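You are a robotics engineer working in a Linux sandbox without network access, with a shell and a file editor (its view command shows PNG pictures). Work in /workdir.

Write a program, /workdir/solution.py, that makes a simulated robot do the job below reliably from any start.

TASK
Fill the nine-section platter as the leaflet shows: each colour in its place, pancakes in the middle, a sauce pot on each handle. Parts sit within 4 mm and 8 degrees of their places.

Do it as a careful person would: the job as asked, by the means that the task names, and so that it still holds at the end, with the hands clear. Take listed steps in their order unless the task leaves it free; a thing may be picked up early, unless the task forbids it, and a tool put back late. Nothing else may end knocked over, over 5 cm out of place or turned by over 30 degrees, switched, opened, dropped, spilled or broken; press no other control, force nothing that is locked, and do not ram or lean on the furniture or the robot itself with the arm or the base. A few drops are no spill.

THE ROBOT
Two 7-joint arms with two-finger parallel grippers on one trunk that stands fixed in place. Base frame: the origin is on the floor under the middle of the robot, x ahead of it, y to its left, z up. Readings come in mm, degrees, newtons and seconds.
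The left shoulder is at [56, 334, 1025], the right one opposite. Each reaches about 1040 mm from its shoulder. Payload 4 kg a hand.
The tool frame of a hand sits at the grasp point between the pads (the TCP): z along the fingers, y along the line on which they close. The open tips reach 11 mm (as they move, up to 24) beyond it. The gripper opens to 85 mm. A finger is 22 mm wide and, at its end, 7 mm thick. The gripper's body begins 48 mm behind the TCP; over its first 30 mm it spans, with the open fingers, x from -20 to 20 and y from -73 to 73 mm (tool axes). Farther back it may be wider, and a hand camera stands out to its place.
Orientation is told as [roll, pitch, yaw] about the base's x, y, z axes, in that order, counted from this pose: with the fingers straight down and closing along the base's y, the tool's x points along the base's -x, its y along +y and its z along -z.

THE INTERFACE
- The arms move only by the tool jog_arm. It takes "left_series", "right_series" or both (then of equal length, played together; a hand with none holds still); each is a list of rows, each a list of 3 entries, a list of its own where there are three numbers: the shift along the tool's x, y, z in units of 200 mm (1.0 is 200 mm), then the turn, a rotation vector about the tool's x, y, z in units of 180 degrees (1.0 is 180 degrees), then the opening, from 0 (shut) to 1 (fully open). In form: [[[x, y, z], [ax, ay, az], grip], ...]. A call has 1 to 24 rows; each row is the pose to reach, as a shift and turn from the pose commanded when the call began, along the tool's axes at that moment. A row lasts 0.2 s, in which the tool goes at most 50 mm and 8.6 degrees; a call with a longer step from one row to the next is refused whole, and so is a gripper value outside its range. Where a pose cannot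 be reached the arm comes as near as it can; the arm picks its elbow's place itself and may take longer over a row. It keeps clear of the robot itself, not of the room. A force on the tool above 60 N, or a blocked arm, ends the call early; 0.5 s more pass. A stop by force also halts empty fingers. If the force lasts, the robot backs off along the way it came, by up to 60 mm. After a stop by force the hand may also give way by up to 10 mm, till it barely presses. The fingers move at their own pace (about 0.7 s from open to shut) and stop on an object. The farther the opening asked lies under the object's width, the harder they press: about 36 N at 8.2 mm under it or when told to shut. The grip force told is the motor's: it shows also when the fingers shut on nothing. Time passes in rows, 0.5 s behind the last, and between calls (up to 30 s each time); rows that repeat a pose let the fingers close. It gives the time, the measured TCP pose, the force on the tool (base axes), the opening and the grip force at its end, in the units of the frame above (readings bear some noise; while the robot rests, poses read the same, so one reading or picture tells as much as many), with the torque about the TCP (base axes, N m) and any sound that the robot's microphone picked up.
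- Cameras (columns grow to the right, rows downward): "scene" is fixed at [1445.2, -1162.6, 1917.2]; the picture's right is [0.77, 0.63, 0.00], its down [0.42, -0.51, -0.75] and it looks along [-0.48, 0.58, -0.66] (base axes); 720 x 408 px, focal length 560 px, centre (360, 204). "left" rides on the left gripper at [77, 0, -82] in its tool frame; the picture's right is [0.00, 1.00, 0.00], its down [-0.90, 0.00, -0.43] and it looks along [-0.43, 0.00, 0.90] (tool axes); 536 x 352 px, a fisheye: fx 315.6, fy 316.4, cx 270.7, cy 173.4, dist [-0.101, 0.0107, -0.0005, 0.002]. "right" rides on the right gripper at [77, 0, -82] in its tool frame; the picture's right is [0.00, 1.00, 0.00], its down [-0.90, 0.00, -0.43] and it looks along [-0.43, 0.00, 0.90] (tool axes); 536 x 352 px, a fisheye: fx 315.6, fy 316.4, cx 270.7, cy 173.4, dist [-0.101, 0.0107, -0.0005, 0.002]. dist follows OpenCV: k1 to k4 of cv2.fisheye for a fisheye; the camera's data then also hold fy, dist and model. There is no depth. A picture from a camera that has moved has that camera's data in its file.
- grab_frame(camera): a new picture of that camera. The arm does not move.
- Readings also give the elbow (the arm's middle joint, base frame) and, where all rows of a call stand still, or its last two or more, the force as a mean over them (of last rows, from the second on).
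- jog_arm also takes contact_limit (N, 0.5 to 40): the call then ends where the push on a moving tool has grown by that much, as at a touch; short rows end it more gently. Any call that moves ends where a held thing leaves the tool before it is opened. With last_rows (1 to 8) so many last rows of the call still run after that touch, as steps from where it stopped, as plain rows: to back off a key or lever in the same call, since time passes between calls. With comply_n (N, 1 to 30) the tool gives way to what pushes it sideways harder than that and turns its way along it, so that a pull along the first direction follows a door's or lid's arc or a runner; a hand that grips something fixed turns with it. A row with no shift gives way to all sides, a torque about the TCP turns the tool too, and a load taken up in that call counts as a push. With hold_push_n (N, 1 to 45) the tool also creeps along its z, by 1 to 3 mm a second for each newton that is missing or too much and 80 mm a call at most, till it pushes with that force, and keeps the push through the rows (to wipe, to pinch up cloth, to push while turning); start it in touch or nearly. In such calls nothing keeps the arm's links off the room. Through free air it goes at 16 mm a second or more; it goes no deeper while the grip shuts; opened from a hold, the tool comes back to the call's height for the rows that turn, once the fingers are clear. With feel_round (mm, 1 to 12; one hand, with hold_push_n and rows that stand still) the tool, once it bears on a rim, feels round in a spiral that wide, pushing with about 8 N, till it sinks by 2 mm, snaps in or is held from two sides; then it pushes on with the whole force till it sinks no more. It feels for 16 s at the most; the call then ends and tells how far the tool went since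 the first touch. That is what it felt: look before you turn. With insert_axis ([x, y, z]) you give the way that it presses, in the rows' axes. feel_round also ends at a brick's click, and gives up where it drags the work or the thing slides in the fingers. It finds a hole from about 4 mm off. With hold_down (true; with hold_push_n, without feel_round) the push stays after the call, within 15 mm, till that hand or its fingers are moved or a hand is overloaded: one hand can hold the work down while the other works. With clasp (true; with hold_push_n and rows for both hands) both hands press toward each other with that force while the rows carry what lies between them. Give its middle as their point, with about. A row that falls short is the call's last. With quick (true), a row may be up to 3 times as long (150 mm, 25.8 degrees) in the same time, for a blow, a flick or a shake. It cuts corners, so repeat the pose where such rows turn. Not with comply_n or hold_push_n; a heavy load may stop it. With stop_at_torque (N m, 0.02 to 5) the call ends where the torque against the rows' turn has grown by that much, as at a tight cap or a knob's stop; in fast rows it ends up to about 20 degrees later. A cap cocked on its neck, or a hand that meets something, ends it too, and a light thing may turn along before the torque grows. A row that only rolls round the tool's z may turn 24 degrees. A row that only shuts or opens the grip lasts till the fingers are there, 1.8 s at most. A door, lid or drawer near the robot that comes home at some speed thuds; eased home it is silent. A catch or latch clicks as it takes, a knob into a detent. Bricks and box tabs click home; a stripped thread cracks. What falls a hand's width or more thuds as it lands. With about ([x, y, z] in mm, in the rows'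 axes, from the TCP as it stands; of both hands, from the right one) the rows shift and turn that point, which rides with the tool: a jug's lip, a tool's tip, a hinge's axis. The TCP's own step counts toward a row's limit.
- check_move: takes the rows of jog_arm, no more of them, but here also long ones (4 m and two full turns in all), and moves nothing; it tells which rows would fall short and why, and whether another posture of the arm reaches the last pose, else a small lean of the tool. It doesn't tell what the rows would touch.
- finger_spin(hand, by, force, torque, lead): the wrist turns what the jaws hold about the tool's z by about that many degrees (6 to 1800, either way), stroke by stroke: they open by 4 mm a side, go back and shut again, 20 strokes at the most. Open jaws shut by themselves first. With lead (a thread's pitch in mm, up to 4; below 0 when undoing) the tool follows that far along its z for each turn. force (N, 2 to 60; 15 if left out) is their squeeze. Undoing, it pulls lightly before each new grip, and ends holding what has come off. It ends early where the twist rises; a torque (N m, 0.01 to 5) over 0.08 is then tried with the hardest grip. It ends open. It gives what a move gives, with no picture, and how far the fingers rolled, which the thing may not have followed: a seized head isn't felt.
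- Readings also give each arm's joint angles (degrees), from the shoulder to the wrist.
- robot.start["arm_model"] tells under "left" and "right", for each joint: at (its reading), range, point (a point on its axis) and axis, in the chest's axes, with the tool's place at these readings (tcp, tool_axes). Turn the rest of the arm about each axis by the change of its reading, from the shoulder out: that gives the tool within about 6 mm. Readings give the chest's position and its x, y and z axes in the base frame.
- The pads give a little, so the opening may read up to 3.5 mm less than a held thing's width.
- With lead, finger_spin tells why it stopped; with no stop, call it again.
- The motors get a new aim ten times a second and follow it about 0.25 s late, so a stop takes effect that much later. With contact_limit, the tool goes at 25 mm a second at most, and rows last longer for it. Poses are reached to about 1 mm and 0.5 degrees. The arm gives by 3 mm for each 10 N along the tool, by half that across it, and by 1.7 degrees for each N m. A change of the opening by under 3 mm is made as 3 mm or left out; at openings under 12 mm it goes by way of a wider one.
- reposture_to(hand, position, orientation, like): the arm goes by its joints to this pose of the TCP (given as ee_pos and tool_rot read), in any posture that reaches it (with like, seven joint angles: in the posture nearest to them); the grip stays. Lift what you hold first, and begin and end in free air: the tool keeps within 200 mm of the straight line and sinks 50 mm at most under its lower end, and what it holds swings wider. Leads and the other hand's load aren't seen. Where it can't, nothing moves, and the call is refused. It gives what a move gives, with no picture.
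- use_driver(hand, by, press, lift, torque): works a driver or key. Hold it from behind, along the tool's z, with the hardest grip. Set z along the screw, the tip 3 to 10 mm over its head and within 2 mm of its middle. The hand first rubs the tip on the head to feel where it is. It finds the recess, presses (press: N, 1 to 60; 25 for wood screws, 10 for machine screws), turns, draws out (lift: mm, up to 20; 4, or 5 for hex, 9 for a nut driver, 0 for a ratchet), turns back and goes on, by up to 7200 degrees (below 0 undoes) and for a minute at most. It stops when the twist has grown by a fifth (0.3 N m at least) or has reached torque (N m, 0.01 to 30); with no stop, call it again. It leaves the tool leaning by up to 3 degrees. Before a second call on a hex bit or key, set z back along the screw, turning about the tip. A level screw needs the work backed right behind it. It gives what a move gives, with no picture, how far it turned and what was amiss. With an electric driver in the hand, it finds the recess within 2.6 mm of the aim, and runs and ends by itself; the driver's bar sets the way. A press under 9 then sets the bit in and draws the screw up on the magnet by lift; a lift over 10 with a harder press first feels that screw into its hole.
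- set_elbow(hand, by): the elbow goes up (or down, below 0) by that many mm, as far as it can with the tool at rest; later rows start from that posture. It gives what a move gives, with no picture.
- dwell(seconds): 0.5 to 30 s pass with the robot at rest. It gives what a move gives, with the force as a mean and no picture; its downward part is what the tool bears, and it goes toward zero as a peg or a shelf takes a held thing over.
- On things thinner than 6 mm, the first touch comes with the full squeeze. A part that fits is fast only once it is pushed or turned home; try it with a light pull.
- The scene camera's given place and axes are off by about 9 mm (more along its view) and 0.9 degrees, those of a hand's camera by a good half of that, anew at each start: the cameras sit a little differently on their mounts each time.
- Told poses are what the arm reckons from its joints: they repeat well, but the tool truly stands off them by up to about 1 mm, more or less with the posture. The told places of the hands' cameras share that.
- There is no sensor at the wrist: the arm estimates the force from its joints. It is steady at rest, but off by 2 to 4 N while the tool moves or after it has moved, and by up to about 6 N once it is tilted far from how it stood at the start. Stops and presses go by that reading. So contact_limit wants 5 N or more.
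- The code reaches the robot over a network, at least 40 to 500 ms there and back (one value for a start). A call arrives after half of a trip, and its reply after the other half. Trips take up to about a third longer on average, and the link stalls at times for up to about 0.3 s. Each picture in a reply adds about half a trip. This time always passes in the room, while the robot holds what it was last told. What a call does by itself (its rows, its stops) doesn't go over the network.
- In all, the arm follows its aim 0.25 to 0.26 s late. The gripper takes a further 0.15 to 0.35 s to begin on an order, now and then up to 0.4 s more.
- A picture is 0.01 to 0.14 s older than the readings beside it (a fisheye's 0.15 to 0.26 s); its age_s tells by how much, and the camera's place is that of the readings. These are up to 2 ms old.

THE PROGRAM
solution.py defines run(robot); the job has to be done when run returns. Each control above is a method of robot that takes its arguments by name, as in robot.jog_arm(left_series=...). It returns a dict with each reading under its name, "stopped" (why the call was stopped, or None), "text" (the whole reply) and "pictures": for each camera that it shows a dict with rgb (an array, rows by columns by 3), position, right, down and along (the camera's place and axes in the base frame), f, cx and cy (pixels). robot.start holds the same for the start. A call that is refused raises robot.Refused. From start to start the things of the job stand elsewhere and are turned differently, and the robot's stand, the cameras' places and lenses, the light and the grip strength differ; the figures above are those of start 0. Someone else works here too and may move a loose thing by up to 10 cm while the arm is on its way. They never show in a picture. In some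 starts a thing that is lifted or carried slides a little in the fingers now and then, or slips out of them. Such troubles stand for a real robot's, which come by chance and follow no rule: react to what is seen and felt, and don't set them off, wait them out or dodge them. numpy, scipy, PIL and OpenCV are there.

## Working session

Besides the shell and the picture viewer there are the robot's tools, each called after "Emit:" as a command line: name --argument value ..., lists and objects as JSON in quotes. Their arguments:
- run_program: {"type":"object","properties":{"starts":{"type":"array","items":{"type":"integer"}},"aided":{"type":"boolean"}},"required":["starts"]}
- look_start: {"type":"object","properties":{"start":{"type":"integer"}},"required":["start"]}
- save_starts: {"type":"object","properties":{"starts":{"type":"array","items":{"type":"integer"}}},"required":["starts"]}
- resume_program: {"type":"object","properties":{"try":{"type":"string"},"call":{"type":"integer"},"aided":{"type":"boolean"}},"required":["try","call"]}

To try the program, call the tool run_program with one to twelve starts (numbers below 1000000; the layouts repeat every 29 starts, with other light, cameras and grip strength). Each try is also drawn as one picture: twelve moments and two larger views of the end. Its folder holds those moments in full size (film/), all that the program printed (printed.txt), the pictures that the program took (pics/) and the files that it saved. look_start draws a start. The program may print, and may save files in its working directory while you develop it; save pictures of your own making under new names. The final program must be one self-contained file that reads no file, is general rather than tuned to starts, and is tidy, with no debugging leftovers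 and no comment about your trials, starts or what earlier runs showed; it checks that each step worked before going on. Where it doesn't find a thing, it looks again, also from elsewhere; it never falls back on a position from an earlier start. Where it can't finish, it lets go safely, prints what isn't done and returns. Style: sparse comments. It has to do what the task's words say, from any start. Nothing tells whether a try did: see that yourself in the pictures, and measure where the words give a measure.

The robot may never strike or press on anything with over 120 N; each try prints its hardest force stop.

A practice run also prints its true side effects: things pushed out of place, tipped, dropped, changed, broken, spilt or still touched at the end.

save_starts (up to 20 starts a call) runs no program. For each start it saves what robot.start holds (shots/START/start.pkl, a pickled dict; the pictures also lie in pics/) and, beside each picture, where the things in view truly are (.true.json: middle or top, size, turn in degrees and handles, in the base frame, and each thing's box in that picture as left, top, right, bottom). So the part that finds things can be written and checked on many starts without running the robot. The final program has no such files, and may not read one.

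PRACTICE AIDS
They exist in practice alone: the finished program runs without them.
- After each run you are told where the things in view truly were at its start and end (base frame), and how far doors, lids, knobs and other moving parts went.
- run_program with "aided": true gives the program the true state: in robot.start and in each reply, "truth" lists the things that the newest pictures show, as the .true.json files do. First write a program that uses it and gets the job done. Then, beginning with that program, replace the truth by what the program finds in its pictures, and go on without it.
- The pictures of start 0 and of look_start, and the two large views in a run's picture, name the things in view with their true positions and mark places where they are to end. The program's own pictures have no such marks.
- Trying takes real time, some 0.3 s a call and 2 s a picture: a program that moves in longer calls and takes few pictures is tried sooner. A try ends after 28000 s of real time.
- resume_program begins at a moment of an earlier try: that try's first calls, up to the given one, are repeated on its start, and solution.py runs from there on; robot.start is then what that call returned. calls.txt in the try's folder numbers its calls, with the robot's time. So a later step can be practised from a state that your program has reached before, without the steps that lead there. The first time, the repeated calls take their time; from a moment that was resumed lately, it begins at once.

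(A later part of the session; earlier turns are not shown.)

View /workdir/v/a.png

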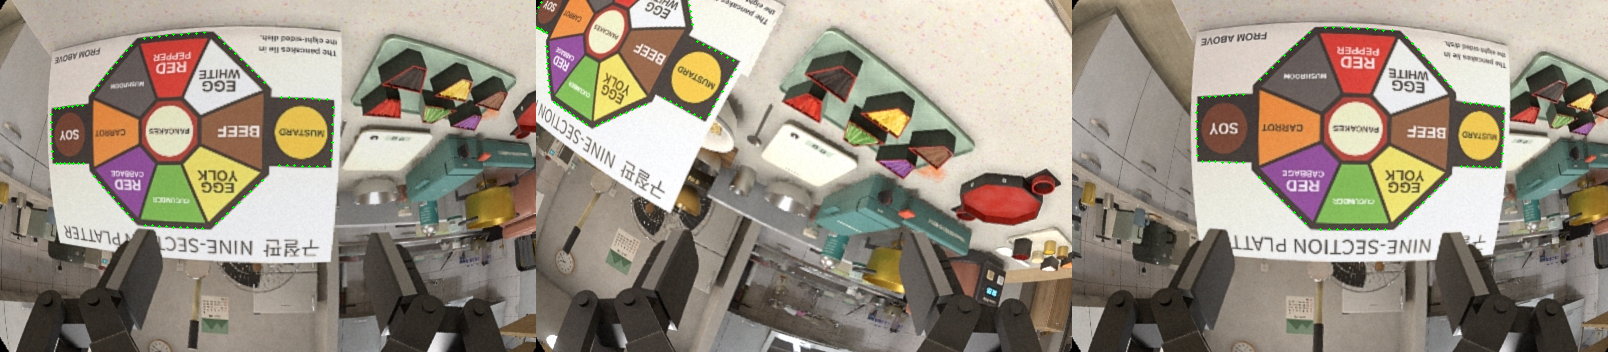

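```bash
cd /workdir; wc -l dev/p*.py dev/dbg.py; cat dev/p1.py
```

```text
   528 dev/p1.py
   502 dev/p1_old.py
   211 dev/p2.py
   175 dev/p3.py
   712 dev/p4.py
    57 dev/dbg.py
  2185 total
"""Fill the nine-section platter as its leaflet shows.

The hand cameras calibrate themselves on the fingers and the platter. All things are found by fitting
solid models to the edges in the pictures. Lengths are in mm, angles in degrees, poses are 4x4 matrices.
"""
import collections
import functools
import itertools

import cv2
import numpy as np
from scipy.ndimage import gaussian_filter1d, maximum_filter1d
from scipy.optimize import least_squares, linear_sum_assignment
from scipy.sparse import csr_matrix
from scipy.sparse.csgraph import dijkstra
from scipy.spatial import cKDTree
from scipy.spatial.transform import Rotation


# ---------------------------------------------------------------- poses

def pose(p=(0, 0, 0), yaw=0.0, turn=(0, 0, 0)):
    T = np.eye(4)
    T[:3, :3] = (Rotation.from_rotvec(turn, degrees=True) * Rotation.from_euler('z', yaw, degrees=True)).as_matrix()
    T[:3, 3] = p
    return T


def inv(T):
    return np.linalg.inv(T)


def apply(T, points):
    return np.asarray(points) @ T[:3, :3].T + T[:3, 3]


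def shifted(T, by):
    T = T.copy()
    T[:3, 3] += by
    return T


def raised(T, dz):
    return shifted(T, (0, 0, dz))


def between(A, B, share):
    step = inv(A) @ B
    return A @ pose(share * step[:3, 3], turn=share * rotvec(step))


def rotvec(T):
    return Rotation.from_matrix(T[:3, :3]).as_rotvec(degrees=True)


def yaw_and_lean(T):
    """Split the turn of T into a yaw and a following lean about a level axis."""
    axis = np.cross([0, 0, 1], T[:3, 2])
    lean = axis / max(np.linalg.norm(axis), 1e-9) * np.degrees(np.arccos(np.clip(T[2, 2], -1, 1)))
    level = pose(turn=-lean) @ T
    return np.degrees(np.arctan2(level[1, 0], level[0, 0])), lean


def yaw_of(T):
    return yaw_and_lean(T)[0]


def tilt_of(T):
    return np.linalg.norm(yaw_and_lean(T)[1])


def levelled(T):
    return pose(T[:3, 3], yaw_of(T))


def wrap(angle, period=360.0):
    return (angle + period / 2) % period - period / 2


def heading(angle):
    return np.array([np.cos(np.radians(angle)), np.sin(np.radians(angle)), 0.0])


def apart(A, B):
    return np.linalg.norm(A[:2, 3] - B[:2, 3])


DOWN = np.diag([-1.0, 1.0, -1.0, 1.0])
CAMERA_MOUNT = pose((77, 0, -81.5), 90) @ pose(turn=(-25.5, 0, 0))


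# ---------------------------------------------------------------- solid models

BLACK, RED, DARK_RED = (42, 40, 38), (150, 40, 35), (95, 14, 12)
LIGHT, GREY, GOLD, DARK_GOLD = (165, 163, 155), (60, 58, 58), (200, 170, 110), (140, 110, 60)
FOODS = {'beef': (94, 60, 41), 'egg yolk': (172, 143, 48), 'cucumber': (85, 122, 60),
         'red cabbage': (85, 45, 98), 'carrot': (168, 98, 38), 'mushroom': (53, 49, 48),
         'red pepper': (148, 43, 36), 'egg white': (160, 157, 149)}
SAUCES = {'mustard': (188, 159, 55), 'soy': (71, 52, 49)}
CENTRE, PANCAKES = 'eight-sided dish', 'pancakes'

COUNTER_HEIGHT = 850.0
PLATTER_FLOOR, SLOT_RADIUS, RING_RADIUS, CENTRE_FLOOR = 5.0, 58.5, 121.5, 31.0


def log_colour(rgb):
    return np.log(np.asarray(rgb, np.float32) + 20)


def ngon(apothem, n, centre=(0, 0)):
    a = (np.arange(n) + 0.5) * 2 * np.pi / n
    return apothem / np.cos(np.pi / n) * np.c_[np.cos(a), np.sin(a)] + centre


def rect(xs, ys):
    (x0, x1), (y0, y1) = sorted(xs), sorted(ys)
    return np.array([[x0, y0], [x1, y0], [x1, y1], [x0, y1]], float)


def sides(polygon):
    along = np.roll(polygon, -1, 0) - polygon
    normals = along[:, ::-1] * (1, -1) / np.linalg.norm(along, axis=1)[:, None]
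    return normals, (normals * polygon).sum(1)


def inset(polygon, by):
    n, d = sides(polygon)
    return np.array([np.linalg.solve([n[i - 1], n[i]], [d[i - 1] - by, d[i] - by]) for i in range(len(n))])


def outline(polygon, z, spacing):
    """Points along a level polygon, with their tangents."""
    points, tangents = [], []
    for a, b in zip(polygon, np.roll(polygon, -1, 0)):
        length = np.linalg.norm(b - a)
        n = max(1, int(round(length / spacing)))
        for f in (np.arange(n) + 1) / (n + 1):
            points.append([*(a + (b - a) * f), z])
            tangents.append([*((b - a) / length), 0])
    return np.array(points), np.array(tangents)


class Prism:
    def __init__(self, polygon, z0, z1):
        self.polygon, self.z0, self.z1 = polygon, z0, z1
        n, d = sides(polygon)
        self.normals = np.vstack([np.c_[n, np.zeros(len(n))], (0, 0, 1), (0, 0, -1)])
        self.offsets = np.r_[d, z1, -z0]

    def cross(self, origin, rays):
        """Where rays enter, whether through the top, where they leave, whether through the bottom."""
        rate = rays @ self.normals.T + 1e-12
        t = (self.offsets - self.normals @ origin) / rate
        enter, leave = np.where(rate < 0, t, -np.inf), np.where(rate > 0, t, np.inf)
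        top = len(self.polygon)
        return enter.max(1), enter.argmax(1) == top, leave.min(1), leave.argmin(1) == top + 1

    def planes(self, points):
        return points @ self.normals.T - self.offsets


class Cup:
    """An upright prism, hollow down to `floor` within `hollow`. Colours: wall, rim, lining, floor."""

    def __init__(self, polygon, z0, z1, colours, hollow=None, floor=None):
        self.outer = Prism(polygon, z0, z1)
        self.inner = None if hollow is None else Prism(hollow, floor, z1)
        self.colours = log_colour(colours if len(colours) == 4 else list(colours) + [colours[-1]] * (4 - len(colours)))
        self.middle = np.r_[polygon.mean(0), (z0 + z1) / 2]
        self.radius = np.hypot(np.linalg.norm(polygon - polygon.mean(0), axis=1).max(), (z1 - z0) / 2)

    def cast(self, origin, rays):
        to = self.middle - origin
        near = np.flatnonzero(to @ to - (rays @ to) ** 2 < self.radius ** 2)
        t, top, leave, _ = self.outer.cross(origin, rays[near])
        hit, face = (t < leave) & (t > 0), top.astype(int)
        if self.inner is not None:
            enter, open_top, leave, bottom = self.inner.cross(origin, rays[near])
            inside = top & open_top & (enter < leave)
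            t, face = np.where(inside, leave, t), np.where(inside, 2 + bottom, face)
        return near[hit], t[hit], self.colours[face[hit]]

    def distance(self, points):
        d = self.outer.planes(points)
        level, upright = d[:, :-2].max(1), d[:, -2:].max(1)
        d = np.where((level > 0) & (upright > 0), np.hypot(level, upright), np.maximum(level, upright))
        if self.inner is not None:
            d = np.maximum(d, -np.delete(self.inner.planes(points), -2, 1).max(1))
        return d

    def edges(self, spacing):
        o, i = self.outer, self.inner
        found = [outline(o.polygon, o.z1, spacing), outline(o.polygon, o.z0, spacing)]
        if i is not None:
            found.append(outline(i.polygon, i.z1, spacing))
            if i.z1 - i.z0 > 5:
                found.append(outline(i.polygon, i.z0, 2 * spacing))
        if len(o.polygon) <= 8 and o.z1 - o.z0 > 10:
            points = np.array([[*corner, z] for corner in o.polygon for z in np.arange(o.z0 + 2, o.z1 - 1, spacing)])
            found.append((points, np.tile([0.0, 0, 1], (len(points), 1))))
        return found


class Body:
    """A rigid thing; its frame lies in the middle of its foot. `symmetry` is the least turn that changes nothing."""

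    def __init__(self, name, kind, cups, symmetry=360, spacing=3.0, T=None):
        self.name, self.kind, self.cups, self.symmetry, self.T = name, kind, cups, symmetry, T
        self.height, self.held, self.grip = cups[0].outer.z1, False, None
        self.radius = max(np.linalg.norm(cup.outer.polygon, axis=1).max() for cup in cups)
        if spacing:
            self.points, self.tangents = (np.vstack(a) for a in zip(*[e for cup in cups for e in cup.edges(spacing)]))

    def at(self, T):
        other = object.__new__(Body)
        other.__dict__.update(self.__dict__, T=T)
        return other

    def distance(self, points):
        local = apply(inv(self.T), points)
        return np.min([cup.distance(local) for cup in self.cups], 0)

    def settle(self, T):
        """Take a measured pose. A slight tilt is more likely an error than true."""
        top = pose((0, 0, self.height))
        self.T = T if tilt_of(T) > 5.5 else levelled(T @ top) @ inv(top)

    def top(self):
        return self.T[2, 3] + self.height + self.radius * np.sin(np.radians(tilt_of(self.T)))


def make_platter():
    cups = [Cup(ngon(93, 8), 0, 22, [BLACK, BLACK, DARK_RED, RED], ngon(88, 8), PLATTER_FLOOR)]
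    for s in (1, -1):
        ring = (s * RING_RADIUS, 0)
        cups.append(Cup(rect((s * 92, s * 150), (-30.7, 30.7)), 0, 4.5, [BLACK]))
        cups.append(Cup(ngon(26, 28, ring), 4.5, 15.5, [DARK_RED, RED, DARK_RED, BLACK], ngon(21.8, 28, ring), 5))
    return Body('platter', 'platter', cups, 180, 6.0)


def make_stack(width=45.5):
    """The pancakes, which a grip squeezes to an oval."""
    return Body(PANCAKES, 'stack', [Cup(ngon(22.75, 48) * (1, width / 45.5), 3, 26, [(178, 164, 128)])], 0)


def make_parts():
    wedge = np.array([[-28.4, -11.9], [28.4, -35.4], [28.4, 35.4], [-28.4, 11.9]])
    parts = [Body(name, 'wedge', [Cup(wedge, 1.8, 34, [BLACK, RED, DARK_RED, food], inset(wedge, 2.1), 31)])
             for name, food in FOODS.items()]
    parts.append(Body(CENTRE, 'centre',
                      [Cup(ngon(29, 8), 1.2, 46, [BLACK, BLACK, DARK_RED, RED], ngon(26, 8), CENTRE_FLOOR)], 45))
    parts.append(make_stack())
    parts += [Body(name, 'pot', [Cup(ngon(20.9, 36), 1.6, 29, [DARK_GOLD, GOLD, GOLD, sauce], ngon(18.6, 36), 27)], 0)
              for name, sauce in SAUCES.items()]
    return {part.name: part for part in parts}


def finger_tip(gap):
    """How far the tips reach beyond the TCP: they swing forward as they close."""
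    return np.sqrt(57.5 ** 2 - (gap / 2 - 5.5) ** 2) - 33


def hand_boxes(gap):
    """The hand in the tool frame as (x range, y range, z range): pads, their holders, linkages, body, camera."""
    g, tip = gap / 2, finger_tip(gap)
    finger = [((-11, 11), (g, g + 7), (tip - 37.5, tip)),
              ((-8, 8), (g + 7, g + 14), (tip - 38, tip - 5)),
              ((-16, 16), (g, g + 31), (tip - 58, tip - 37))]
    boxes = [(x, (s * y[0], s * y[1]), z) for x, y, z in finger for s in (1, -1)]
    return boxes + [((-20, 20), (-70, 70), (-95, -48)), ((-46, 46), (-46, 46), (-260, -85)),
                    ((46, 100), (-24, 24), (-170, -66))]


def make_hand(gap, T):
    return Body('hand', 'hand', [Cup(rect(x, y), *z, [GREY]) for x, y, z in hand_boxes(gap)[:6]], spacing=0, T=T)


def make_pads(gap, T):
    """The pads with their rounded ends, and those of their edges that stand out against what lies below."""
    g, end, corner = gap / 2 - 0.1, finger_tip(gap) - 1.3, finger_tip(gap) - 4.55
    cups = [Cup(rect(xs, (s * g, s * (g + 7.4))), end - 36, z, [GREY])
            for s in (1, -1) for xs, z in (((-10.6, 11), corner), ((-7, 6), end))]
    body = Body('hand', 'hand', cups, spacing=0, T=T)
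    lines = [((-5.5, g, end), (5, g, end), 12), ((11, g + 1.5, corner), (11, g + 6, corner), 12),
             ((-10.6, g, end - 7), (-10.6, g, end - 29), 14)]
    points = np.vstack([np.linspace(a, b, n) for a, b, n in lines])
    tangents = np.vstack([np.tile(np.subtract(b, a) / np.linalg.norm(np.subtract(b, a)), (n, 1)) for a, b, n in lines])
    body.points, body.tangents = (np.vstack([a, a * (1, -1, 1)]) for a in (points, tangents))
    return body


def cast(bodies, origin, rays):
    """Distance and log colour of what each ray meets first."""
    depth, colour = np.full(len(rays), np.inf), np.tile(log_colour(LIGHT), (len(rays), 1))
    for body in bodies:
        o, d = apply(inv(body.T), origin), rays @ body.T[:3, :3]
        for cup in body.cups:
            i, t, c = cup.cast(o, d)
            nearer = t < depth[i]
            depth[i[nearer]], colour[i[nearer]] = t[nearer], c[nearer]
    return depth, colour


# ---------------------------------------------------------------- pictures

class View:
    """A picture from a hand's camera. The camera's mount and white balance are those of `arm` at the time of use."""

    def __init__(self, arm, picture, tool, gap):
        self.arm, self.tool, self.gap = arm, tool, gap
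        self.rgb = np.asarray(picture['rgb'], np.float32)
        self.focal = np.array([picture['f'], picture.get('fy', picture['f'])])
        self.centre = np.array([picture['cx'], picture['cy']])
        self.lens = np.r_[np.asarray(picture['dist'])[::-1], 1]
        self.hand, self.mask = make_hand(gap, tool), None

    def balance(self):
        """Gains that turn the counter's colour into LIGHT."""
        return (np.array(LIGHT) / self.arm.white).astype(np.float32)

    def camera(self):
        return self.tool @ self.arm.mount

    def project(self, points, camera=None):
        q = apply(inv(self.camera() if camera is None else camera), points)
        r = np.hypot(q[..., 0], q[..., 1]) + 1e-9
        angle = np.arctan2(r, q[..., 2])
        return q[..., :2] * (angle * np.polyval(self.lens, angle ** 2) / r)[..., None] * self.focal + self.centre

    def rays(self, uv):
        q = (uv - self.centre) / self.focal
        angle = r = np.linalg.norm(q, axis=1) + 1e-9
        for _ in range(10):
            angle = r / np.polyval(self.lens, angle ** 2)
        camera = self.camera()
        return camera[:3, 3], np.c_[q * (np.sin(angle) / r)[:, None], np.cos(angle)] @ camera[:3, :3].T

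    def inside(self, uv, margin=5):
        size = np.array(self.rgb.shape[1::-1])
        return (((uv > margin) & (uv < size - 1 - margin)).all(-1)
                & (np.linalg.norm(uv - size / 2, axis=-1) < 0.565 * size[0]))

    def sample(self, uv):
        return cv2.remap(self.rgb, uv.astype(np.float32), None, cv2.INTER_LINEAR, borderMode=cv2.BORDER_REPLICATE)

    def open_pixels(self):
        """Mask of the pixels that the hand leaves free."""
        if self.mask is None:
            self.mask = self.unhidden([self.hand])
        return self.mask

    def unhidden(self, bodies):
        h, w = self.rgb.shape[:2]
        uv = np.stack(np.meshgrid(np.arange(1.5, w, 4), np.arange(1.5, h, 4)), -1)
        free = np.isinf(cast(bodies, *self.rays(uv.reshape(-1, 2)))[0]).reshape(uv.shape[:2]) & self.inside(uv, 1)
        return cv2.resize(cv2.erode(free.astype(np.uint8), np.ones((3, 3))), (w, h), interpolation=cv2.INTER_NEAREST)

    def shows(self, body):
        """Whether most of a body's outline is in the picture and free of the hand."""
        uv = self.project(apply(body.T, body.points)).astype(np.float32)
        return np.mean(cv2.remap(self.open_pixels(), uv[None], None, cv2.INTER_NEAREST)) > 0.7

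    def background(self):
        """The colour of the brighter half of the picture, which is mostly counter."""
        pixels = self.rgb[::4, ::4][self.open_pixels()[::4, ::4] > 0]
        return np.median(pixels[pixels.min(1) >= np.median(pixels.min(1))], 0)

    def from_above(self, xs, ys, z):
        """The level plane z as a map, indexed [x, y], and where the picture shows it."""
        uv = self.project(np.stack(np.broadcast_arrays(xs[:, None], ys[None], z), -1)).astype(np.float32)
        return self.sample(uv), cv2.remap(self.open_pixels(), uv, None, cv2.INTER_NEAREST) > 0


# ---------------------------------------------------------------- fitting models to edges

class Edges:
    """The visible edge points of a body in one view, and how well each fits when moved across its edge."""
    STEP = 0.5

    def __init__(self, view, body, others, reach):
        points = apply(body.T, body.points)
        uv = view.project(points)
        along = view.project(points + 0.5 * body.tangents @ body.T[:3, :3].T) - uv
        along /= np.linalg.norm(along, axis=1)[:, None] + 1e-9
        across = along[:, ::-1] * (1, -1)
        i = np.flatnonzero(view.inside(uv))

        probes = uv[i, None] + across[i, None] * np.array([-1.2, -0.4, 0.4, 1.2])[:, None]
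        origin, rays = view.rays(probes.reshape(-1, 2))
        depth, colour = cast([body] + others, origin, rays)
        depth, colour = depth.reshape(-1, 4), colour.reshape(-1, 4, 3)
        away = np.linalg.norm(points[i] - origin, axis=1)[:, None]
        change = colour[:, 2] - colour[:, 1]
        change = change - 0.6 * change.mean(1, keepdims=True)
        contrast = np.linalg.norm(change, axis=1)
        keep = ((np.abs(depth[:, 1:3] - away).min(1) < 2.5) & ((depth[:, 1:3] - away).min(1) > -4) & (contrast > 0.1)
                & (colour[:, 0] == colour[:, 1]).all(1) & (colour[:, 2] == colour[:, 3]).all(1))
        if body.kind != 'hand':
            wide = uv[i, None] + across[i, None] * np.array([-4, 4])[:, None]
            keep &= np.isinf(cast([view.hand], *view.rays(wide.reshape(-1, 2)))[0]).reshape(-1, 2).all(1)
        i, change, contrast = i[keep], change[keep], contrast[keep]
        self.view, self.local, self.uv, self.across = view, body.points[i], uv[i], across[i]
        self.offsets = np.arange(-reach - 2, reach + 2.01, self.STEP)
        self.response = np.zeros((len(i), len(self.offsets)))
        if len(i):
            line = self.uv[:, None] + self.across[:, None] * self.offsets[:, None]
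            profile = sum(view.sample(line + k * along[i, None]) for k in (-1.5, 0, 1.5)) / 3
            slope = gaussian_filter1d(profile, 1.3, axis=1, order=1) / (gaussian_filter1d(profile, 6, axis=1) + 20)
            slope *= 3 / self.STEP
            # Glare and shade can turn an edge either way, so any edge counts, and one as foreseen counts more.
            either = np.linalg.norm(slope - 0.6 * slope.mean(2, keepdims=True), axis=2)
            foreseen = (slope * (change / contrast[:, None])[:, None]).sum(2) / np.minimum(0.5 * contrast, 0.35)[:, None]
            self.response = np.maximum(0.92 * np.tanh(either / 0.06), foreseen)

    def moves(self, T):
        return ((self.view.project(apply(T, self.local)) - self.uv) * self.across).sum(1)

    def peaks(self, around, width):
        """For each point the best edge near the offset `around`, and its strength from 0 to 1."""
        r, rows = self.response, np.arange(len(self.response))
        is_peak = np.zeros(r.shape, bool)
        is_peak[:, 1:-1] = (r[:, 1:-1] >= r[:, :-2]) & (r[:, 1:-1] > r[:, 2:])
        merit = is_peak * np.sqrt(r) * np.exp(-0.5 * ((self.offsets - around[:, None]) / width) ** 2)
        k = np.clip(merit.argmax(1), 1, r.shape[1] - 2)
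        a, b, c = r[rows, k - 1], r[rows, k], r[rows, k + 1]
        fine = np.clip(0.5 * (a - c) / np.minimum(a - 2 * b + c, -1e-9), -0.5, 0.5)
        return self.offsets[k] + fine * self.STEP, np.clip(b * 1.3 - 0.3, 0, 1) * is_peak[rows, k]


class Fit:
    """The pose of a body that best explains the edges in some views.

    `spread` says how far off the body's present pose may be: mm along and degrees about the axes of `frame`.
    `quality` is the share of its visible edges that were found, `count` their number.
    """

    def __init__(self, body, views, others, spread, frame=None):
        self.start, self.spread = body.T, np.maximum(np.asarray(spread, float), 1e-3)
        self.axes = np.eye(3) if frame is None else frame[:3, :3]
        self.pivot = apply(body.T, (0, 0, body.height * (body.kind != 'hand')))
        if body.symmetry == 0 and frame is None:
            self.spread[5] = 1e-3
        self.T, self.quality, self.count, self.edges = body.T, 0.0, 0, []
        x = np.zeros(6)
        distance = min(np.linalg.norm(view.camera()[:3, 3] - self.pivot) for view in views)
        slack = self.spread[:3].max() + np.radians(self.spread[3:].max()) * body.radius * 0.5
        for search, reach in ((1.0, 4 + 2.5 * slack * 320 / distance), (0.25, 6), (0, 3)):
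            self.edges = [Edges(view, body.at(self.posed(x)), others, int(min(reach, 45))) for view in views]
            self.edges = [e for e in self.edges if len(e.uv)]
            self.count = sum(len(e.uv) for e in self.edges)
            if self.count < 12:
                self.quality = 0.0
                return
            J = np.stack([np.concatenate([e.moves(self.posed(x + 0.05 * d)) for e in self.edges]) / 0.05
                          for d in np.eye(6)], 1)
            results = [self.refine(J, x, step) for step in (self.search(J, x, search) if search else [np.zeros(6)])]
            x, self.quality, self.matches = max(results, key=lambda result: result[1] - self.penalty(result[0]))
        self.T = self.posed(x)

    def posed(self, x):
        return pose(self.pivot + self.axes @ x[:3], turn=self.axes @ x[3:]) @ pose(-self.pivot) @ self.start

    def penalty(self, x):
        return 0.007 * ((x / self.spread) ** 2).sum(-1)

    def search(self, J, x, scale):
        """A few good and unlike steps from x, by ever finer random tries."""
        response = np.minimum(np.vstack([e.response for e in self.edges]), 1).astype(np.float32)
        rows, middle = np.arange(len(response)), (response.shape[1] - 1) / 2
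        random = np.random.default_rng(0)
        best = np.zeros((1, 6))
        for width, share, n in ((7, 1.0, 2400), (5, 0.3, 1500), (3, 0.1, 900)):
            tries = best[np.arange(n) % len(best)] + random.normal(size=(n, 6)) * self.spread * share * scale
            tries = np.vstack([best, tries])
            moves = (tries @ J.T).astype(np.float32)
            near = gaussian_filter1d(maximum_filter1d(response, width, axis=1), width / 4, axis=1)
            near[:, [0, -1]] = 0
            k = np.clip(np.rint(moves / Edges.STEP + middle).astype(int), 0, response.shape[1] - 1)
            order, kept = np.argsort(self.penalty(x + tries) - near[rows, k].mean(1))[:300], []
            while len(order) and len(kept) < 12:
                kept.append(order[0])
                order = order[np.abs(moves[order] - moves[order[0]]).mean(1) > 0.7]
            best = tries[kept]
        return best[:8]

    def refine(self, J, x, step):
        splits = np.cumsum([len(e.uv) for e in self.edges])[:-1]
        prior = np.diag(4 / self.spread ** 2)
        for width in (1.6, 1.2, 0.9, 0.8):
            matches = [e.peaks(now, width) for e, now in zip(self.edges, np.split(J @ step, splits))]
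            offset, strength = (np.concatenate(a) for a in zip(*matches))
            for _ in range(2):
                weight = strength / (1 + ((offset - J @ step) / (0.7 * width)) ** 2) ** 2
                step = np.linalg.solve(J.T @ (J * weight[:, None]) + prior, J.T @ (weight * offset) - prior @ x)
        return x + step, float(np.mean(strength / (1 + (offset - J @ step) ** 4))), matches

    def found_edges(self):
        """Per view: points of the body, where their edge was seen, the edge's normal and a weight."""
        return [(e.view, e.local, e.uv + e.across * offset[:, None], e.across, np.sqrt(strength))
                for e, (offset, strength) in zip(self.edges, self.matches)]


def calibrate(arm, views, platter):
    """Correct the camera's mount from views of the fingers and the platter; gives the platter's pose or None."""
    T = platter.T
    for shift, turn in ((6.0, 0.6), (0.7, 0.2)):
        pads = [Fit(make_pads(v.gap, v.tool), [v], [], [shift] * 3 + [turn] * 3, v.tool) for v in views]
        plates = [Fit(platter.at(T), [v], [], [1.2 * shift] * 3 + [turn, turn, 4 * turn]) for v in views]
        pads, plates = ([f.found_edges()[0] for f in fits if f.quality > 0.4] for fits in (pads, plates))
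        if not pads or len(plates) < 2:
            return None

        def unpack(x, base=T):
            return pose(x[:3]) @ pose(CAMERA_MOUNT[:3, 3], turn=x[3:6]) @ pose(-CAMERA_MOUNT[:3, 3]) @ CAMERA_MOUNT, \
                pose(base[:3, 3] + x[6:9], yaw_of(base) + x[9])

        def errors(x):
            mount, plate = unpack(x)
            out = [x[:6] / (12, 12, 12, 1, 1, 1)]
            for group, on_hand in ((pads, True), (plates, False)):
                for view, local, uv, across, weight in group:
                    seen = view.project(apply(view.tool if on_hand else plate, local), view.tool @ mount)
                    out.append(((seen - uv) * across).sum(1) * weight)
            return np.concatenate(out)

        x = least_squares(errors, np.zeros(10), loss='soft_l1', f_scale=1.0).x
        arm.mount, T = unpack(least_squares(errors, x, loss='cauchy', f_scale=0.6).x)
    return T
```

```bash
cd /workdir; cat dev/p2.py
```

```text
# ---------------------------------------------------------------- finding things

REDDER, DARKER, YELLOWER = np.array([[1, -1, 0], [0, -0.5, 0], [1.2, 1.2, -2.4]], np.float32)
COLOUR_LIMIT = {'platter': np.inf, 'wedge': 0.6, 'centre': np.inf, 'stack': 0.65, 'pot': 1.0}
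QUALITY_LIMIT = {'platter': 0.6, 'wedge': 0.62, 'centre': 0.62, 'stack': 0.54, 'pot': 0.52}


def search_pattern(body):
    """What shows a body from above: height, map cell, polygons and the colour changes met on entering them."""
    cup = body.cups[0]
    if body.kind == 'platter':
        return 11, 4.0, [c.outer.polygon for c in body.cups if len(c.outer.polygon) <= 8], [DARKER]
    if body.kind == 'wedge':
        return body.height, 1.5, [cup.outer.polygon], [REDDER]
    if body.kind == 'centre':
        return body.height, 1.5, [cup.inner.polygon], [REDDER]
    if body.kind == 'pot':
        return body.height, 1.5, [ngon(19.7, 24)], [DARKER, YELLOWER]
    return body.height, 1.5, [ngon(22.5, 24)], [-DARKER, YELLOWER]


def proposals(view, body, ground, most):
    """Poses at which the outline of an upright body matches the picture, the best first."""
    height, cell, polygons, changes = search_pattern(body)
    camera = view.camera()
    middle = camera[:3, 3] + camera[:3, 2] * (ground - camera[2, 3]) / camera[2, 2]
    xs, ys = (middle[k] + np.arange(-270, 270, cell) for k in (0, 1))
    rgb, seen = view.from_above(xs, ys, ground + height)
    colour = cv2.GaussianBlur(log_colour(rgb * view.balance()), (0, 0), 0.6)
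    slopes = [np.gradient(colour @ change) for change in changes]
    found = [outline(polygon, 0, 4 * cell) for polygon in polygons]
    points, tangents = (np.vstack(a)[:, :2] for a in zip(*found))
    inward = np.degrees(np.arctan2(tangents[:, 0], -tangents[:, 1]))

    pad, responses = int(body.radius / cell) + 2, []
    for angle in np.radians(np.arange(0, 360, 15)):
        c, s = np.float32([np.cos(angle), np.sin(angle)])
        r = np.max([gx * c + gy * s - 0.7 * np.abs(gy * c - gx * s) for gx, gy in slopes], 0)
        r = cv2.blur(cv2.dilate(np.clip(r / 0.06 - 0.15, 0, 1), np.ones((3, 3))), (2, 2))
        responses.append(np.pad(np.where(seen, r, np.float32(0.2)), pad))
    yaws, scores = np.arange(0, max(body.symmetry, 1), 7.5), []
    for yaw in yaws:
        cells = np.rint(points @ pose(yaw=yaw)[:2, :2].T / cell + 0.5).astype(int) + pad
        bins = np.rint((inward + yaw) / 15).astype(int) % 24
        scores.append(sum(responses[b][i:i + len(xs), j:j + len(ys)] for b, (i, j) in zip(bins, cells)) / len(cells))
    score, turn, poses = np.max(scores, 0), np.argmax(scores, 0), []
    while len(poses) < most and score.max() > 0.5:
        i, j = np.unravel_index(score.argmax(), score.shape)
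        poses.append(pose((xs[i], ys[j], ground), yaws[turn[i, j]]))
        score[np.hypot(xs[:, None] - xs[i], ys - ys[j]) < 0.4 * body.radius] = 0
    return poses


def colour_gap(a, b):
    """How much two log colours differ; brightness counts less than hue."""
    change = a - b
    return float(np.linalg.norm(change - 0.6 * change.mean()))


def colour_gaps(view, body, others, kin):
    """For each of `kin`, how far the top of `body` is from its colour; None if too little of it shows."""
    cup = body.cups[0]
    top = cup.outer if cup.inner is None else cup.inner
    flat = np.vstack([outline(top.polygon * k, body.height - 1, 4)[0] for k in (0.3, 0.5, 0.7)])
    points = apply(body.T, flat)
    uv = view.project(points)
    origin, rays = view.rays(uv)
    shown = view.inside(uv) & (cast(others + [view.hand], origin, rays)[0] > np.linalg.norm(points - origin, axis=1))
    if shown.mean() < 0.4:
        return None
    colours = log_colour(view.sample(uv[shown, None])[:, 0] * view.balance())
    grain = 10 * np.abs(np.diff(colours.mean(1))).mean() if body.kind in ('pot', 'stack') else 0
    return {k.name: colour_gap(np.median(colours, 0), k.cups[0].colours[3]) + grain for k in kin}


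class Sighting:
    """A thing seen in a view; `gaps` tells how badly its colour suits each name."""

    def __init__(self, view, fit, gaps):
        self.T, self.quality, self.gaps = fit.T, fit.quality, gaps
        self.weight = fit.quality ** 2 / np.linalg.norm(view.camera()[:3, 3] - fit.T[:3, 3]) ** 2


def sightings(views, kin, others, ground):
    """All upright things of one kind that the views show, each once."""
    found = []
    for view in views:
        for T in proposals(view, kin[0], ground, 2 * len(kin) + 3):
            gaps = colour_gaps(view, kin[0].at(T), others, kin)
            if gaps is None or min(gaps.values()) > COLOUR_LIMIT[kin[0].kind]:
                continue
            body = min(kin, key=lambda k: gaps[k.name]).at(T)
            slack = 6 if body.kind == 'platter' else 2.5
            fit = Fit(body, [view], others, [slack, slack, 1.2 * slack, 0.5, 0.5, 3.5])
            if fit.quality > QUALITY_LIMIT[body.kind] and fit.count > 0.25 * len(body.points):
                found.append(Sighting(view, fit, gaps))
    distinct = []
    while found:
        best = max(found, key=lambda s: s.weight)
        same = [s for s in found if apart(s.T, best.T) < kin[0].radius]
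        best.gaps = {name: np.mean([s.gaps[name] for s in same]) for name in best.gaps}
        found = [s for s in found if s not in same]
        distinct.append(best)
    return distinct


class Counter:
    """A map of where the counter is bare: things on it and its own border show as edges in most views."""
    CELL = 2.0

    def __init__(self, views, ground, platter):
        self.xs, self.ys = np.arange(200, 1000, self.CELL), np.arange(-700, 800, self.CELL)
        cells = np.stack(np.broadcast_arrays(self.xs[:, None], self.ys[None], ground), -1)
        votes, looks = np.zeros((2, *cells.shape[:2]))
        for view in views:
            uv = view.project(cells).astype(np.float32)
            free = cv2.erode(view.unhidden([view.hand, platter]), np.ones((11, 11)))
            offset = cells - view.camera()[:3, 3]
            seen = (cv2.remap(free, uv, None, cv2.INTER_NEAREST) > 0) & (np.hypot(*offset.T[:2]).T < -1.3 * offset[..., 2])
            red = cv2.GaussianBlur(log_colour(view.sample(uv)[..., 0]), (0, 0), 0.7)
            sharp = np.hypot(*np.gradient(red - cv2.GaussianBlur(red, (0, 0), 3))) > 0.022
            votes += seen & (cv2.dilate((sharp & seen).astype(np.uint8), np.ones((3, 3))) > 0)
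            looks += seen
        taken = np.where(looks > 0, votes >= 0.5 * looks, self.footprint(platter, platter.T, 45) == 0)
        taken &= self.footprint(platter, platter.T, 12) == 0
        _, labels, stats, _ = cv2.connectedComponentsWithStats(taken.astype(np.uint8))
        self.taken = taken & (stats[labels, cv2.CC_STAT_AREA] > 60)

    def footprint(self, body, T, margin):
        mask = np.zeros((len(self.xs), len(self.ys)), np.uint8)
        for cup in body.cups:
            corners = inset(cup.outer.polygon, -margin) @ T[:2, :2].T + T[:2, 3]
            cv2.fillPoly(mask, [np.rint((corners - (self.xs[0], self.ys[0]))[:, ::-1] / self.CELL).astype(np.int32)], 1)
        return mask


# ---------------------------------------------------------------- the leaflet

class Leaflet:
    """The leaflet as one view shows it. Its frame lies in the drawing's middle: x to the right, y up the sheet."""
    APOTHEM, HANDLE, POT, MIDDLE = 122.5, (198.0, 40.5), 160.5, 134.5

    def __init__(self, view, ground):
        self.view, self.ground = view, ground
        self.open = view.open_pixels()
        light = log_colour(view.rgb).min(2)
        dark, paper = self.border(3.5), self.border(-4.5)
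        body = np.vstack([self.border(d) for d in (3.5, 14, 25)])
        around = np.vstack([self.border(d) for d in (-4.5, -9)])
        camera = view.camera()[:3, 3]
        grid = np.meshgrid(camera[0] + np.arange(150, 480, 14), camera[1] + np.arange(-260, 261, 14),
                           np.arange(-30, 31, 10), 29, 0)
        tries, random = np.stack(grid, -1).reshape(-1, 5).astype(float), np.random.default_rng(0)
        for blur, inner, outer, share in ((4, body[::4], around[::3], 1), (3, body[::2], around[::2], 0.6),
                                          (1.5, dark, paper, 0.35), (1, dark, paper, 0.2), (1, dark, paper, 0.1)):
            soft = cv2.GaussianBlur(light, (0, 0), blur)
            low, high = self.values(soft, tries, inner), self.values(soft, tries, outer)
            score = np.nan_to_num(high - light.mean()).mean(1) - np.nan_to_num(low - light.mean()).mean(1)
            best = tries[np.argsort(-score)[:8]]
            tries = np.vstack([best, np.repeat(best, 150, 0) + random.normal(size=(1200, 5)) * (8, 8, 5, 3, 6) * share])
        self.T = self.frames(best[:1])[0]
        low, high = (self.values(light, best[:1], points)[0] for points in (dark, paper))
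        self.quality = float(np.mean(high - low > 0.5))

    def border(self, depth):
        """Points that lie `depth` inside the drawing's outline."""
        length, half = np.subtract(self.HANDLE, depth)
        points = [heading(a) * (self.APOTHEM - depth) + heading(a + 90) * t
                  for a in (45, 90, 135, 225, 270, 315) for t in np.linspace(-40, 40, 9)]
        for s in (1, -1):
            points += [(s * x, k * half, 0) for x in np.linspace(135, 190, 7) for k in (1, -1)]
            points += [(s * length, y, 0) for y in np.linspace(-32, 32, 7)]
        return np.array(points)

    def frames(self, states):
        """States are x and y of the drawing's middle, yaw, backward lean and rise."""
        T = np.tile(np.eye(4), (len(states), 1, 1))
        T[:, :3, :3] = Rotation.from_euler('xz', np.c_[90 - states[:, 3], states[:, 2] - 90], degrees=True).as_matrix()
        T[:, :3, 3] = np.c_[states[:, :2], self.ground + states[:, 4] + self.MIDDLE * np.cos(np.radians(states[:, 3]))]
        return T

    def values(self, image, states, points):
        T = self.frames(states)
        uv = self.view.project(points @ T[:, :3, :3].transpose(0, 2, 1) + T[:, None, :3, 3]).astype(np.float32)
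        return np.where(cv2.remap(self.open, uv, None, cv2.INTER_NEAREST) > 0,
                        cv2.remap(image, uv, None, cv2.INTER_LINEAR), np.nan)

    def colour(self, points):
        return np.median(self.view.sample(self.view.project(apply(self.T, points))[:, None])[:, 0], 0)

    def layout(self):
        """Each part's place in the platter's frame, or None where the colours are in doubt."""
        white = 190 / self.colour(self.border(-7))
        places = {CENTRE: pose((0, 0, PLATTER_FLOOR)), PANCAKES: pose((0, 0, PLATTER_FLOOR + CENTRE_FLOOR))}
        section = [(r, t * r, 0) for r in np.linspace(50, 108, 12) for t in np.linspace(-0.3, 0.3, 9)]
        pot = [(self.POT, 0, 0) + heading(a) * r for a in range(0, 360, 15) for r in (14, 20, 26)]
        for colours, patch, radius in ((FOODS, section, SLOT_RADIUS), (SAUCES, pot, RING_RADIUS)):
            turns = [pose(yaw=a) for a in np.arange(len(colours)) * 360 / len(colours)]
            seen = [log_colour(self.colour(apply(turn, patch)) * white) for turn in turns]
            cost = np.array([[colour_gap(s, log_colour(c)) for s in seen] for c in colours.values()])
            for name, row, k in zip(colours, cost, linear_sum_assignment(cost)[1]):
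                if row[k] > min(0.5, row.min() + 0.1):
                    return None
                places[name] = turns[k] @ pose((radius, 0, PLATTER_FLOOR))
        return places

    def obstacle(self):
        cups = [Cup(rect((-213, 213), (-135, 168)), -8, 4, [LIGHT]), Cup(rect((-130, 130), (-135, 100)), -130, 0, [LIGHT])]
        return Body('leaflet', 'leaflet', cups, spacing=0, T=self.T)
```

```bash
cd /workdir; cat dev/p3.py
```

```text
# ---------------------------------------------------------------- the arms

class Trouble(Exception):
    """A step didn't work out."""


def hand_pose(p, yaw, lean=(0, 0, 0)):
    """The tool's pose. At yaw 0 the fingers close along y and the camera is on the robot's side."""
    return pose(p, yaw, lean) @ DOWN


class Arm:
    REACH, WRIST, LEAST_TWIST, STEP, TURN = 728.0, 309.5, 24.0, 36.0, 8.0

    def __init__(self, robot, side):
        self.robot, self.side, self.sign = robot, side, 1 if side == 'left' else -1
        self.shoulder = np.add(robot.start['chest position'], (60, 330 * self.sign, 0))
        self.mount, self.white, self.opening = CAMERA_MOUNT, np.array(LIGHT, float), 85.0
        self.rest, self.tuned_afar = hand_pose((400, 480 * self.sign, 1140), 90), True
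        self.read(robot.start)
        self.aim = self.tool

    def read(self, reply):
        self.tool = pose(reply[self.side + '_ee_pos'])
        self.tool[:3, :3] = Rotation.from_euler('xyz', reply[self.side + '_tool_rot'], degrees=True).as_matrix()
        self.tool = self.tool @ DOWN
        self.gap, self.squeeze = reply[self.side + '_finger_gap'], reply[self.side + '_finger_force']
        self.joints = reply[self.side + '_joint angles']

    def call(self, control, **arguments):
        try:
            reply = getattr(self.robot, control)(**arguments)
        except self.robot.Refused as refusal:
            raise Trouble(f'{control} was refused: {refusal}')
        self.read(reply)
        if reply['stopped'] or control != 'jog_arm':
            self.aim = self.tool
        return reply['stopped']

    def look(self):
        return View(self, self.robot.grab_frame(camera=self.side)['pictures'][self.side], self.tool, self.gap)

    def stretch(self, T):
        """From the shoulder to the wrist."""
        return T[:3, 3] - self.WRIST * T[:3, 2] - self.shoulder

    def spare(self, T):
        return self.REACH - np.linalg.norm(self.stretch(T))

    def azimuth(self, T):
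        x, y, _ = self.stretch(T)
        return np.degrees(np.arctan2(y, x))

    def twist(self, T):
        """The hand's yaw against the arm, from 0 to 360. The wrist can't turn through 0."""
        return (yaw_of(T @ DOWN) - self.azimuth(T)) % 360

    def can_turn(self, T):
        return abs(self.twist(T) - 180) < 180 - self.LEAST_TWIST

    def eased(self, T, most=6.0):
        """T, leaned away from the shoulder by up to `most` degrees if that brings it within reach."""
        lean = np.clip(-self.spare(T) / 4.8, 0, most)
        return pose(T[:3, 3], turn=heading(self.azimuth(T) - 90) * lean) @ pose(-T[:3, 3]) @ T

    def path(self, start, end, step=STEP):
        """Poses from start to end, one a row, that begin and end gently."""
        a, b = (np.r_[T[:3, 3], self.azimuth(T) + self.twist(T), yaw_and_lean(T @ DOWN)[1]] for T in (start, end))
        turn = abs(b[3] - a[3]) + np.linalg.norm(b[4:] - a[4:])
        rows = max(np.linalg.norm(b[:3] - a[:3]) / step, turn / self.TURN)
        speeds = np.ones(1) if rows < 0.3 else np.r_[0.3, 0.7, np.ones(max(0, int(np.ceil(rows)) - 2)), 0.7, 0.3]
        return [hand_pose(q[:3], q[3], q[4:]) for q in a + (b - a) * np.cumsum(speeds)[:, None] / speeds.sum()]

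    def play(self, targets, step, again=4, **options):
        """Run through poses; gives why the arm stopped early, or None."""
        poses = [T for a, b in zip((self.aim,) + targets, targets) for T in self.path(a, b, step)] + [targets[-1]]
        for chunk in np.array_split(np.arange(len(poses)), -(-len(poses) // 23)):
            steps = [inv(self.aim) @ poses[i] for i in chunk]
            rows = [[(T[:3, 3] / 200).tolist(), (rotvec(T) / 180).tolist(), self.opening / 85] for T in steps]
            stopped = self.call('jog_arm', **{self.side + '_series': rows}, **options)
            if stopped:
                false_alarm = 'left the tool' in stopped and self.holds() and len(targets) == 1
                return self.play(targets, step, again - 1, **options) if false_alarm and again else stopped
            # Rows count from the commanded pose, which the readings only scatter about.
            trust = 0.25 + min(np.linalg.norm(steps[-1][:3, 3]) / 400, 0.45)
            self.aim = between(poses[chunk[-1]], self.tool, 1 if self.off(poses[chunk[-1]]) > 4 else trust)
        return None

    def off(self, T):
        """How far the tool is from T, with 1 degree counted as 1.5 mm."""
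        error = inv(self.tool) @ T
        return max(np.linalg.norm(error[:3, 3]), 1.5 * np.linalg.norm(rotvec(error)))

    def move(self, *targets):
        stopped = self.play(targets, self.STEP)
        if not stopped and 4 < self.off(targets[-1]) < 15:
            stopped = self.play(targets[-1:], self.STEP)
        if stopped or self.off(targets[-1]) > 6:
            raise Trouble(f'the {self.side} arm did not arrive: {stopped or "out of reach"}')

    def feel(self, *targets, force=7.0, step=10.0):
        """Move slowly and stop at a touch; gives how far short of the last target the tool is."""
        self.play(targets, step, contact_limit=force)
        return np.linalg.norm(self.tool[:3, 3] - targets[-1][:3, 3])

    def grip(self, opening):
        self.opening = float(np.clip(opening, 0, 85))
        for _ in range(3):
            if not self.call('jog_arm', **{self.side + '_series': [[[0, 0, 0], [0, 0, 0], self.opening / 85]]}):
                return

    def holds(self):
        return self.gap > self.opening + 2 or self.squeeze > 0.5

    def unfold(self):
        """Take the elbow-up posture that all later moves count on."""
        azimuth = self.azimuth(self.rest)
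        like = [-self.sign * azimuth, 12, 0, 80, 0, 88, self.sign * (180 - self.twist(self.rest))]
        self.call('reposture_to', hand=self.side, position=self.rest[:3, 3].tolist(),
                  orientation=[0, 0, yaw_of(self.rest @ DOWN)], like=[float(angle) for angle in like])

    def lift_elbow(self):
        if abs(self.joints[2]) > 25:
            self.call('set_elbow', hand=self.side, by=80)


@functools.lru_cache(None)
def hand_points(gap):
    """Points on the hand's surface, in the tool frame."""
    points = []
    for k, box in enumerate(hand_boxes(gap)):
        spacing = 3 if k < 2 else 5 if k < 4 else 12
        axes = [np.linspace(lo, hi, int(abs(hi - lo) / spacing) + 2) for lo, hi in box]
        grid = np.stack(np.meshgrid(*axes), -1).reshape(-1, 3)
        points.append(grid[((grid == grid.min(0)) | (grid == grid.max(0))).any(1)])
    points = np.vstack(points)
    wrist = (points[:, 2] <= -85) & (points[:, 0] <= 46)
    points[wrist, :2] *= np.minimum(1, 47 / (np.hypot(*points[wrist, :2].T) + 1e-9))[:, None]
    return points


# ---------------------------------------------------------------- ways to hold a part

class Grasp:
    """A way to hold a part. T is the tool's pose in the part's frame; only an `exact` grasp can seat the part."""

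    def __init__(self, part, yaw, lean, width, depth, shut, exact=True, middle=(0, 0)):
        self.width, self.shut, self.exact = width, shut, exact
        self.wide, self.loose = width + 12, width + 7
        self.cost = abs(lean) * 0.4
        past = (depth / 2 - 11 * abs(np.sin(np.radians(lean)))) / np.cos(np.radians(lean))
        self.T = (pose((*middle, part.height - depth / 2), yaw) @ pose(turn=(0, lean, 0)) @ DOWN
                  @ pose((0, 0, past - finger_tip(width))))


@functools.lru_cache(None)
def grasps(part):
    slight, strong = (0, 5, -5), (0, 12, -12, 24, -24, 34, -34)
    if part.kind == 'wedge':
        # End to end, or else between a slanted side and the far corner; both slanted sides would squeeze it out.
        return ([Grasp(part, yaw, lean, 56.8, 14.5, 51) for yaw in (90, 270) for lean in slight]
                + [Grasp(part, yaw, lean, 56.8, 19, 51, exact=False) for yaw in (90, 270) for lean in strong[1:]]
                + [Grasp(part, yaw - 22.5 * s, lean, 65, 19, 58, exact=False, middle=(15.9, 5.2 * s))
                   for yaw in (0, 180) for s in (1, -1) for lean in strong])
    width, depth, shut, exact = {'centre': (58, 10.5, 52, slight), 'stack': (43.5, 9, 41, slight),
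                                 'pot': (41.8, 13, 37, strong[:3])}[part.kind]
    return ([Grasp(part, 0, lean, width, depth, shut) for lean in exact]
            + [Grasp(part, 0, lean, width, 16, shut, exact=False) for lean in strong])


def equivalents(part, T):
    """The poses in which the part looks the same as at T."""
    return [T @ pose(yaw=yaw) for yaw in np.arange(0, 360, part.symmetry or 15)]
```

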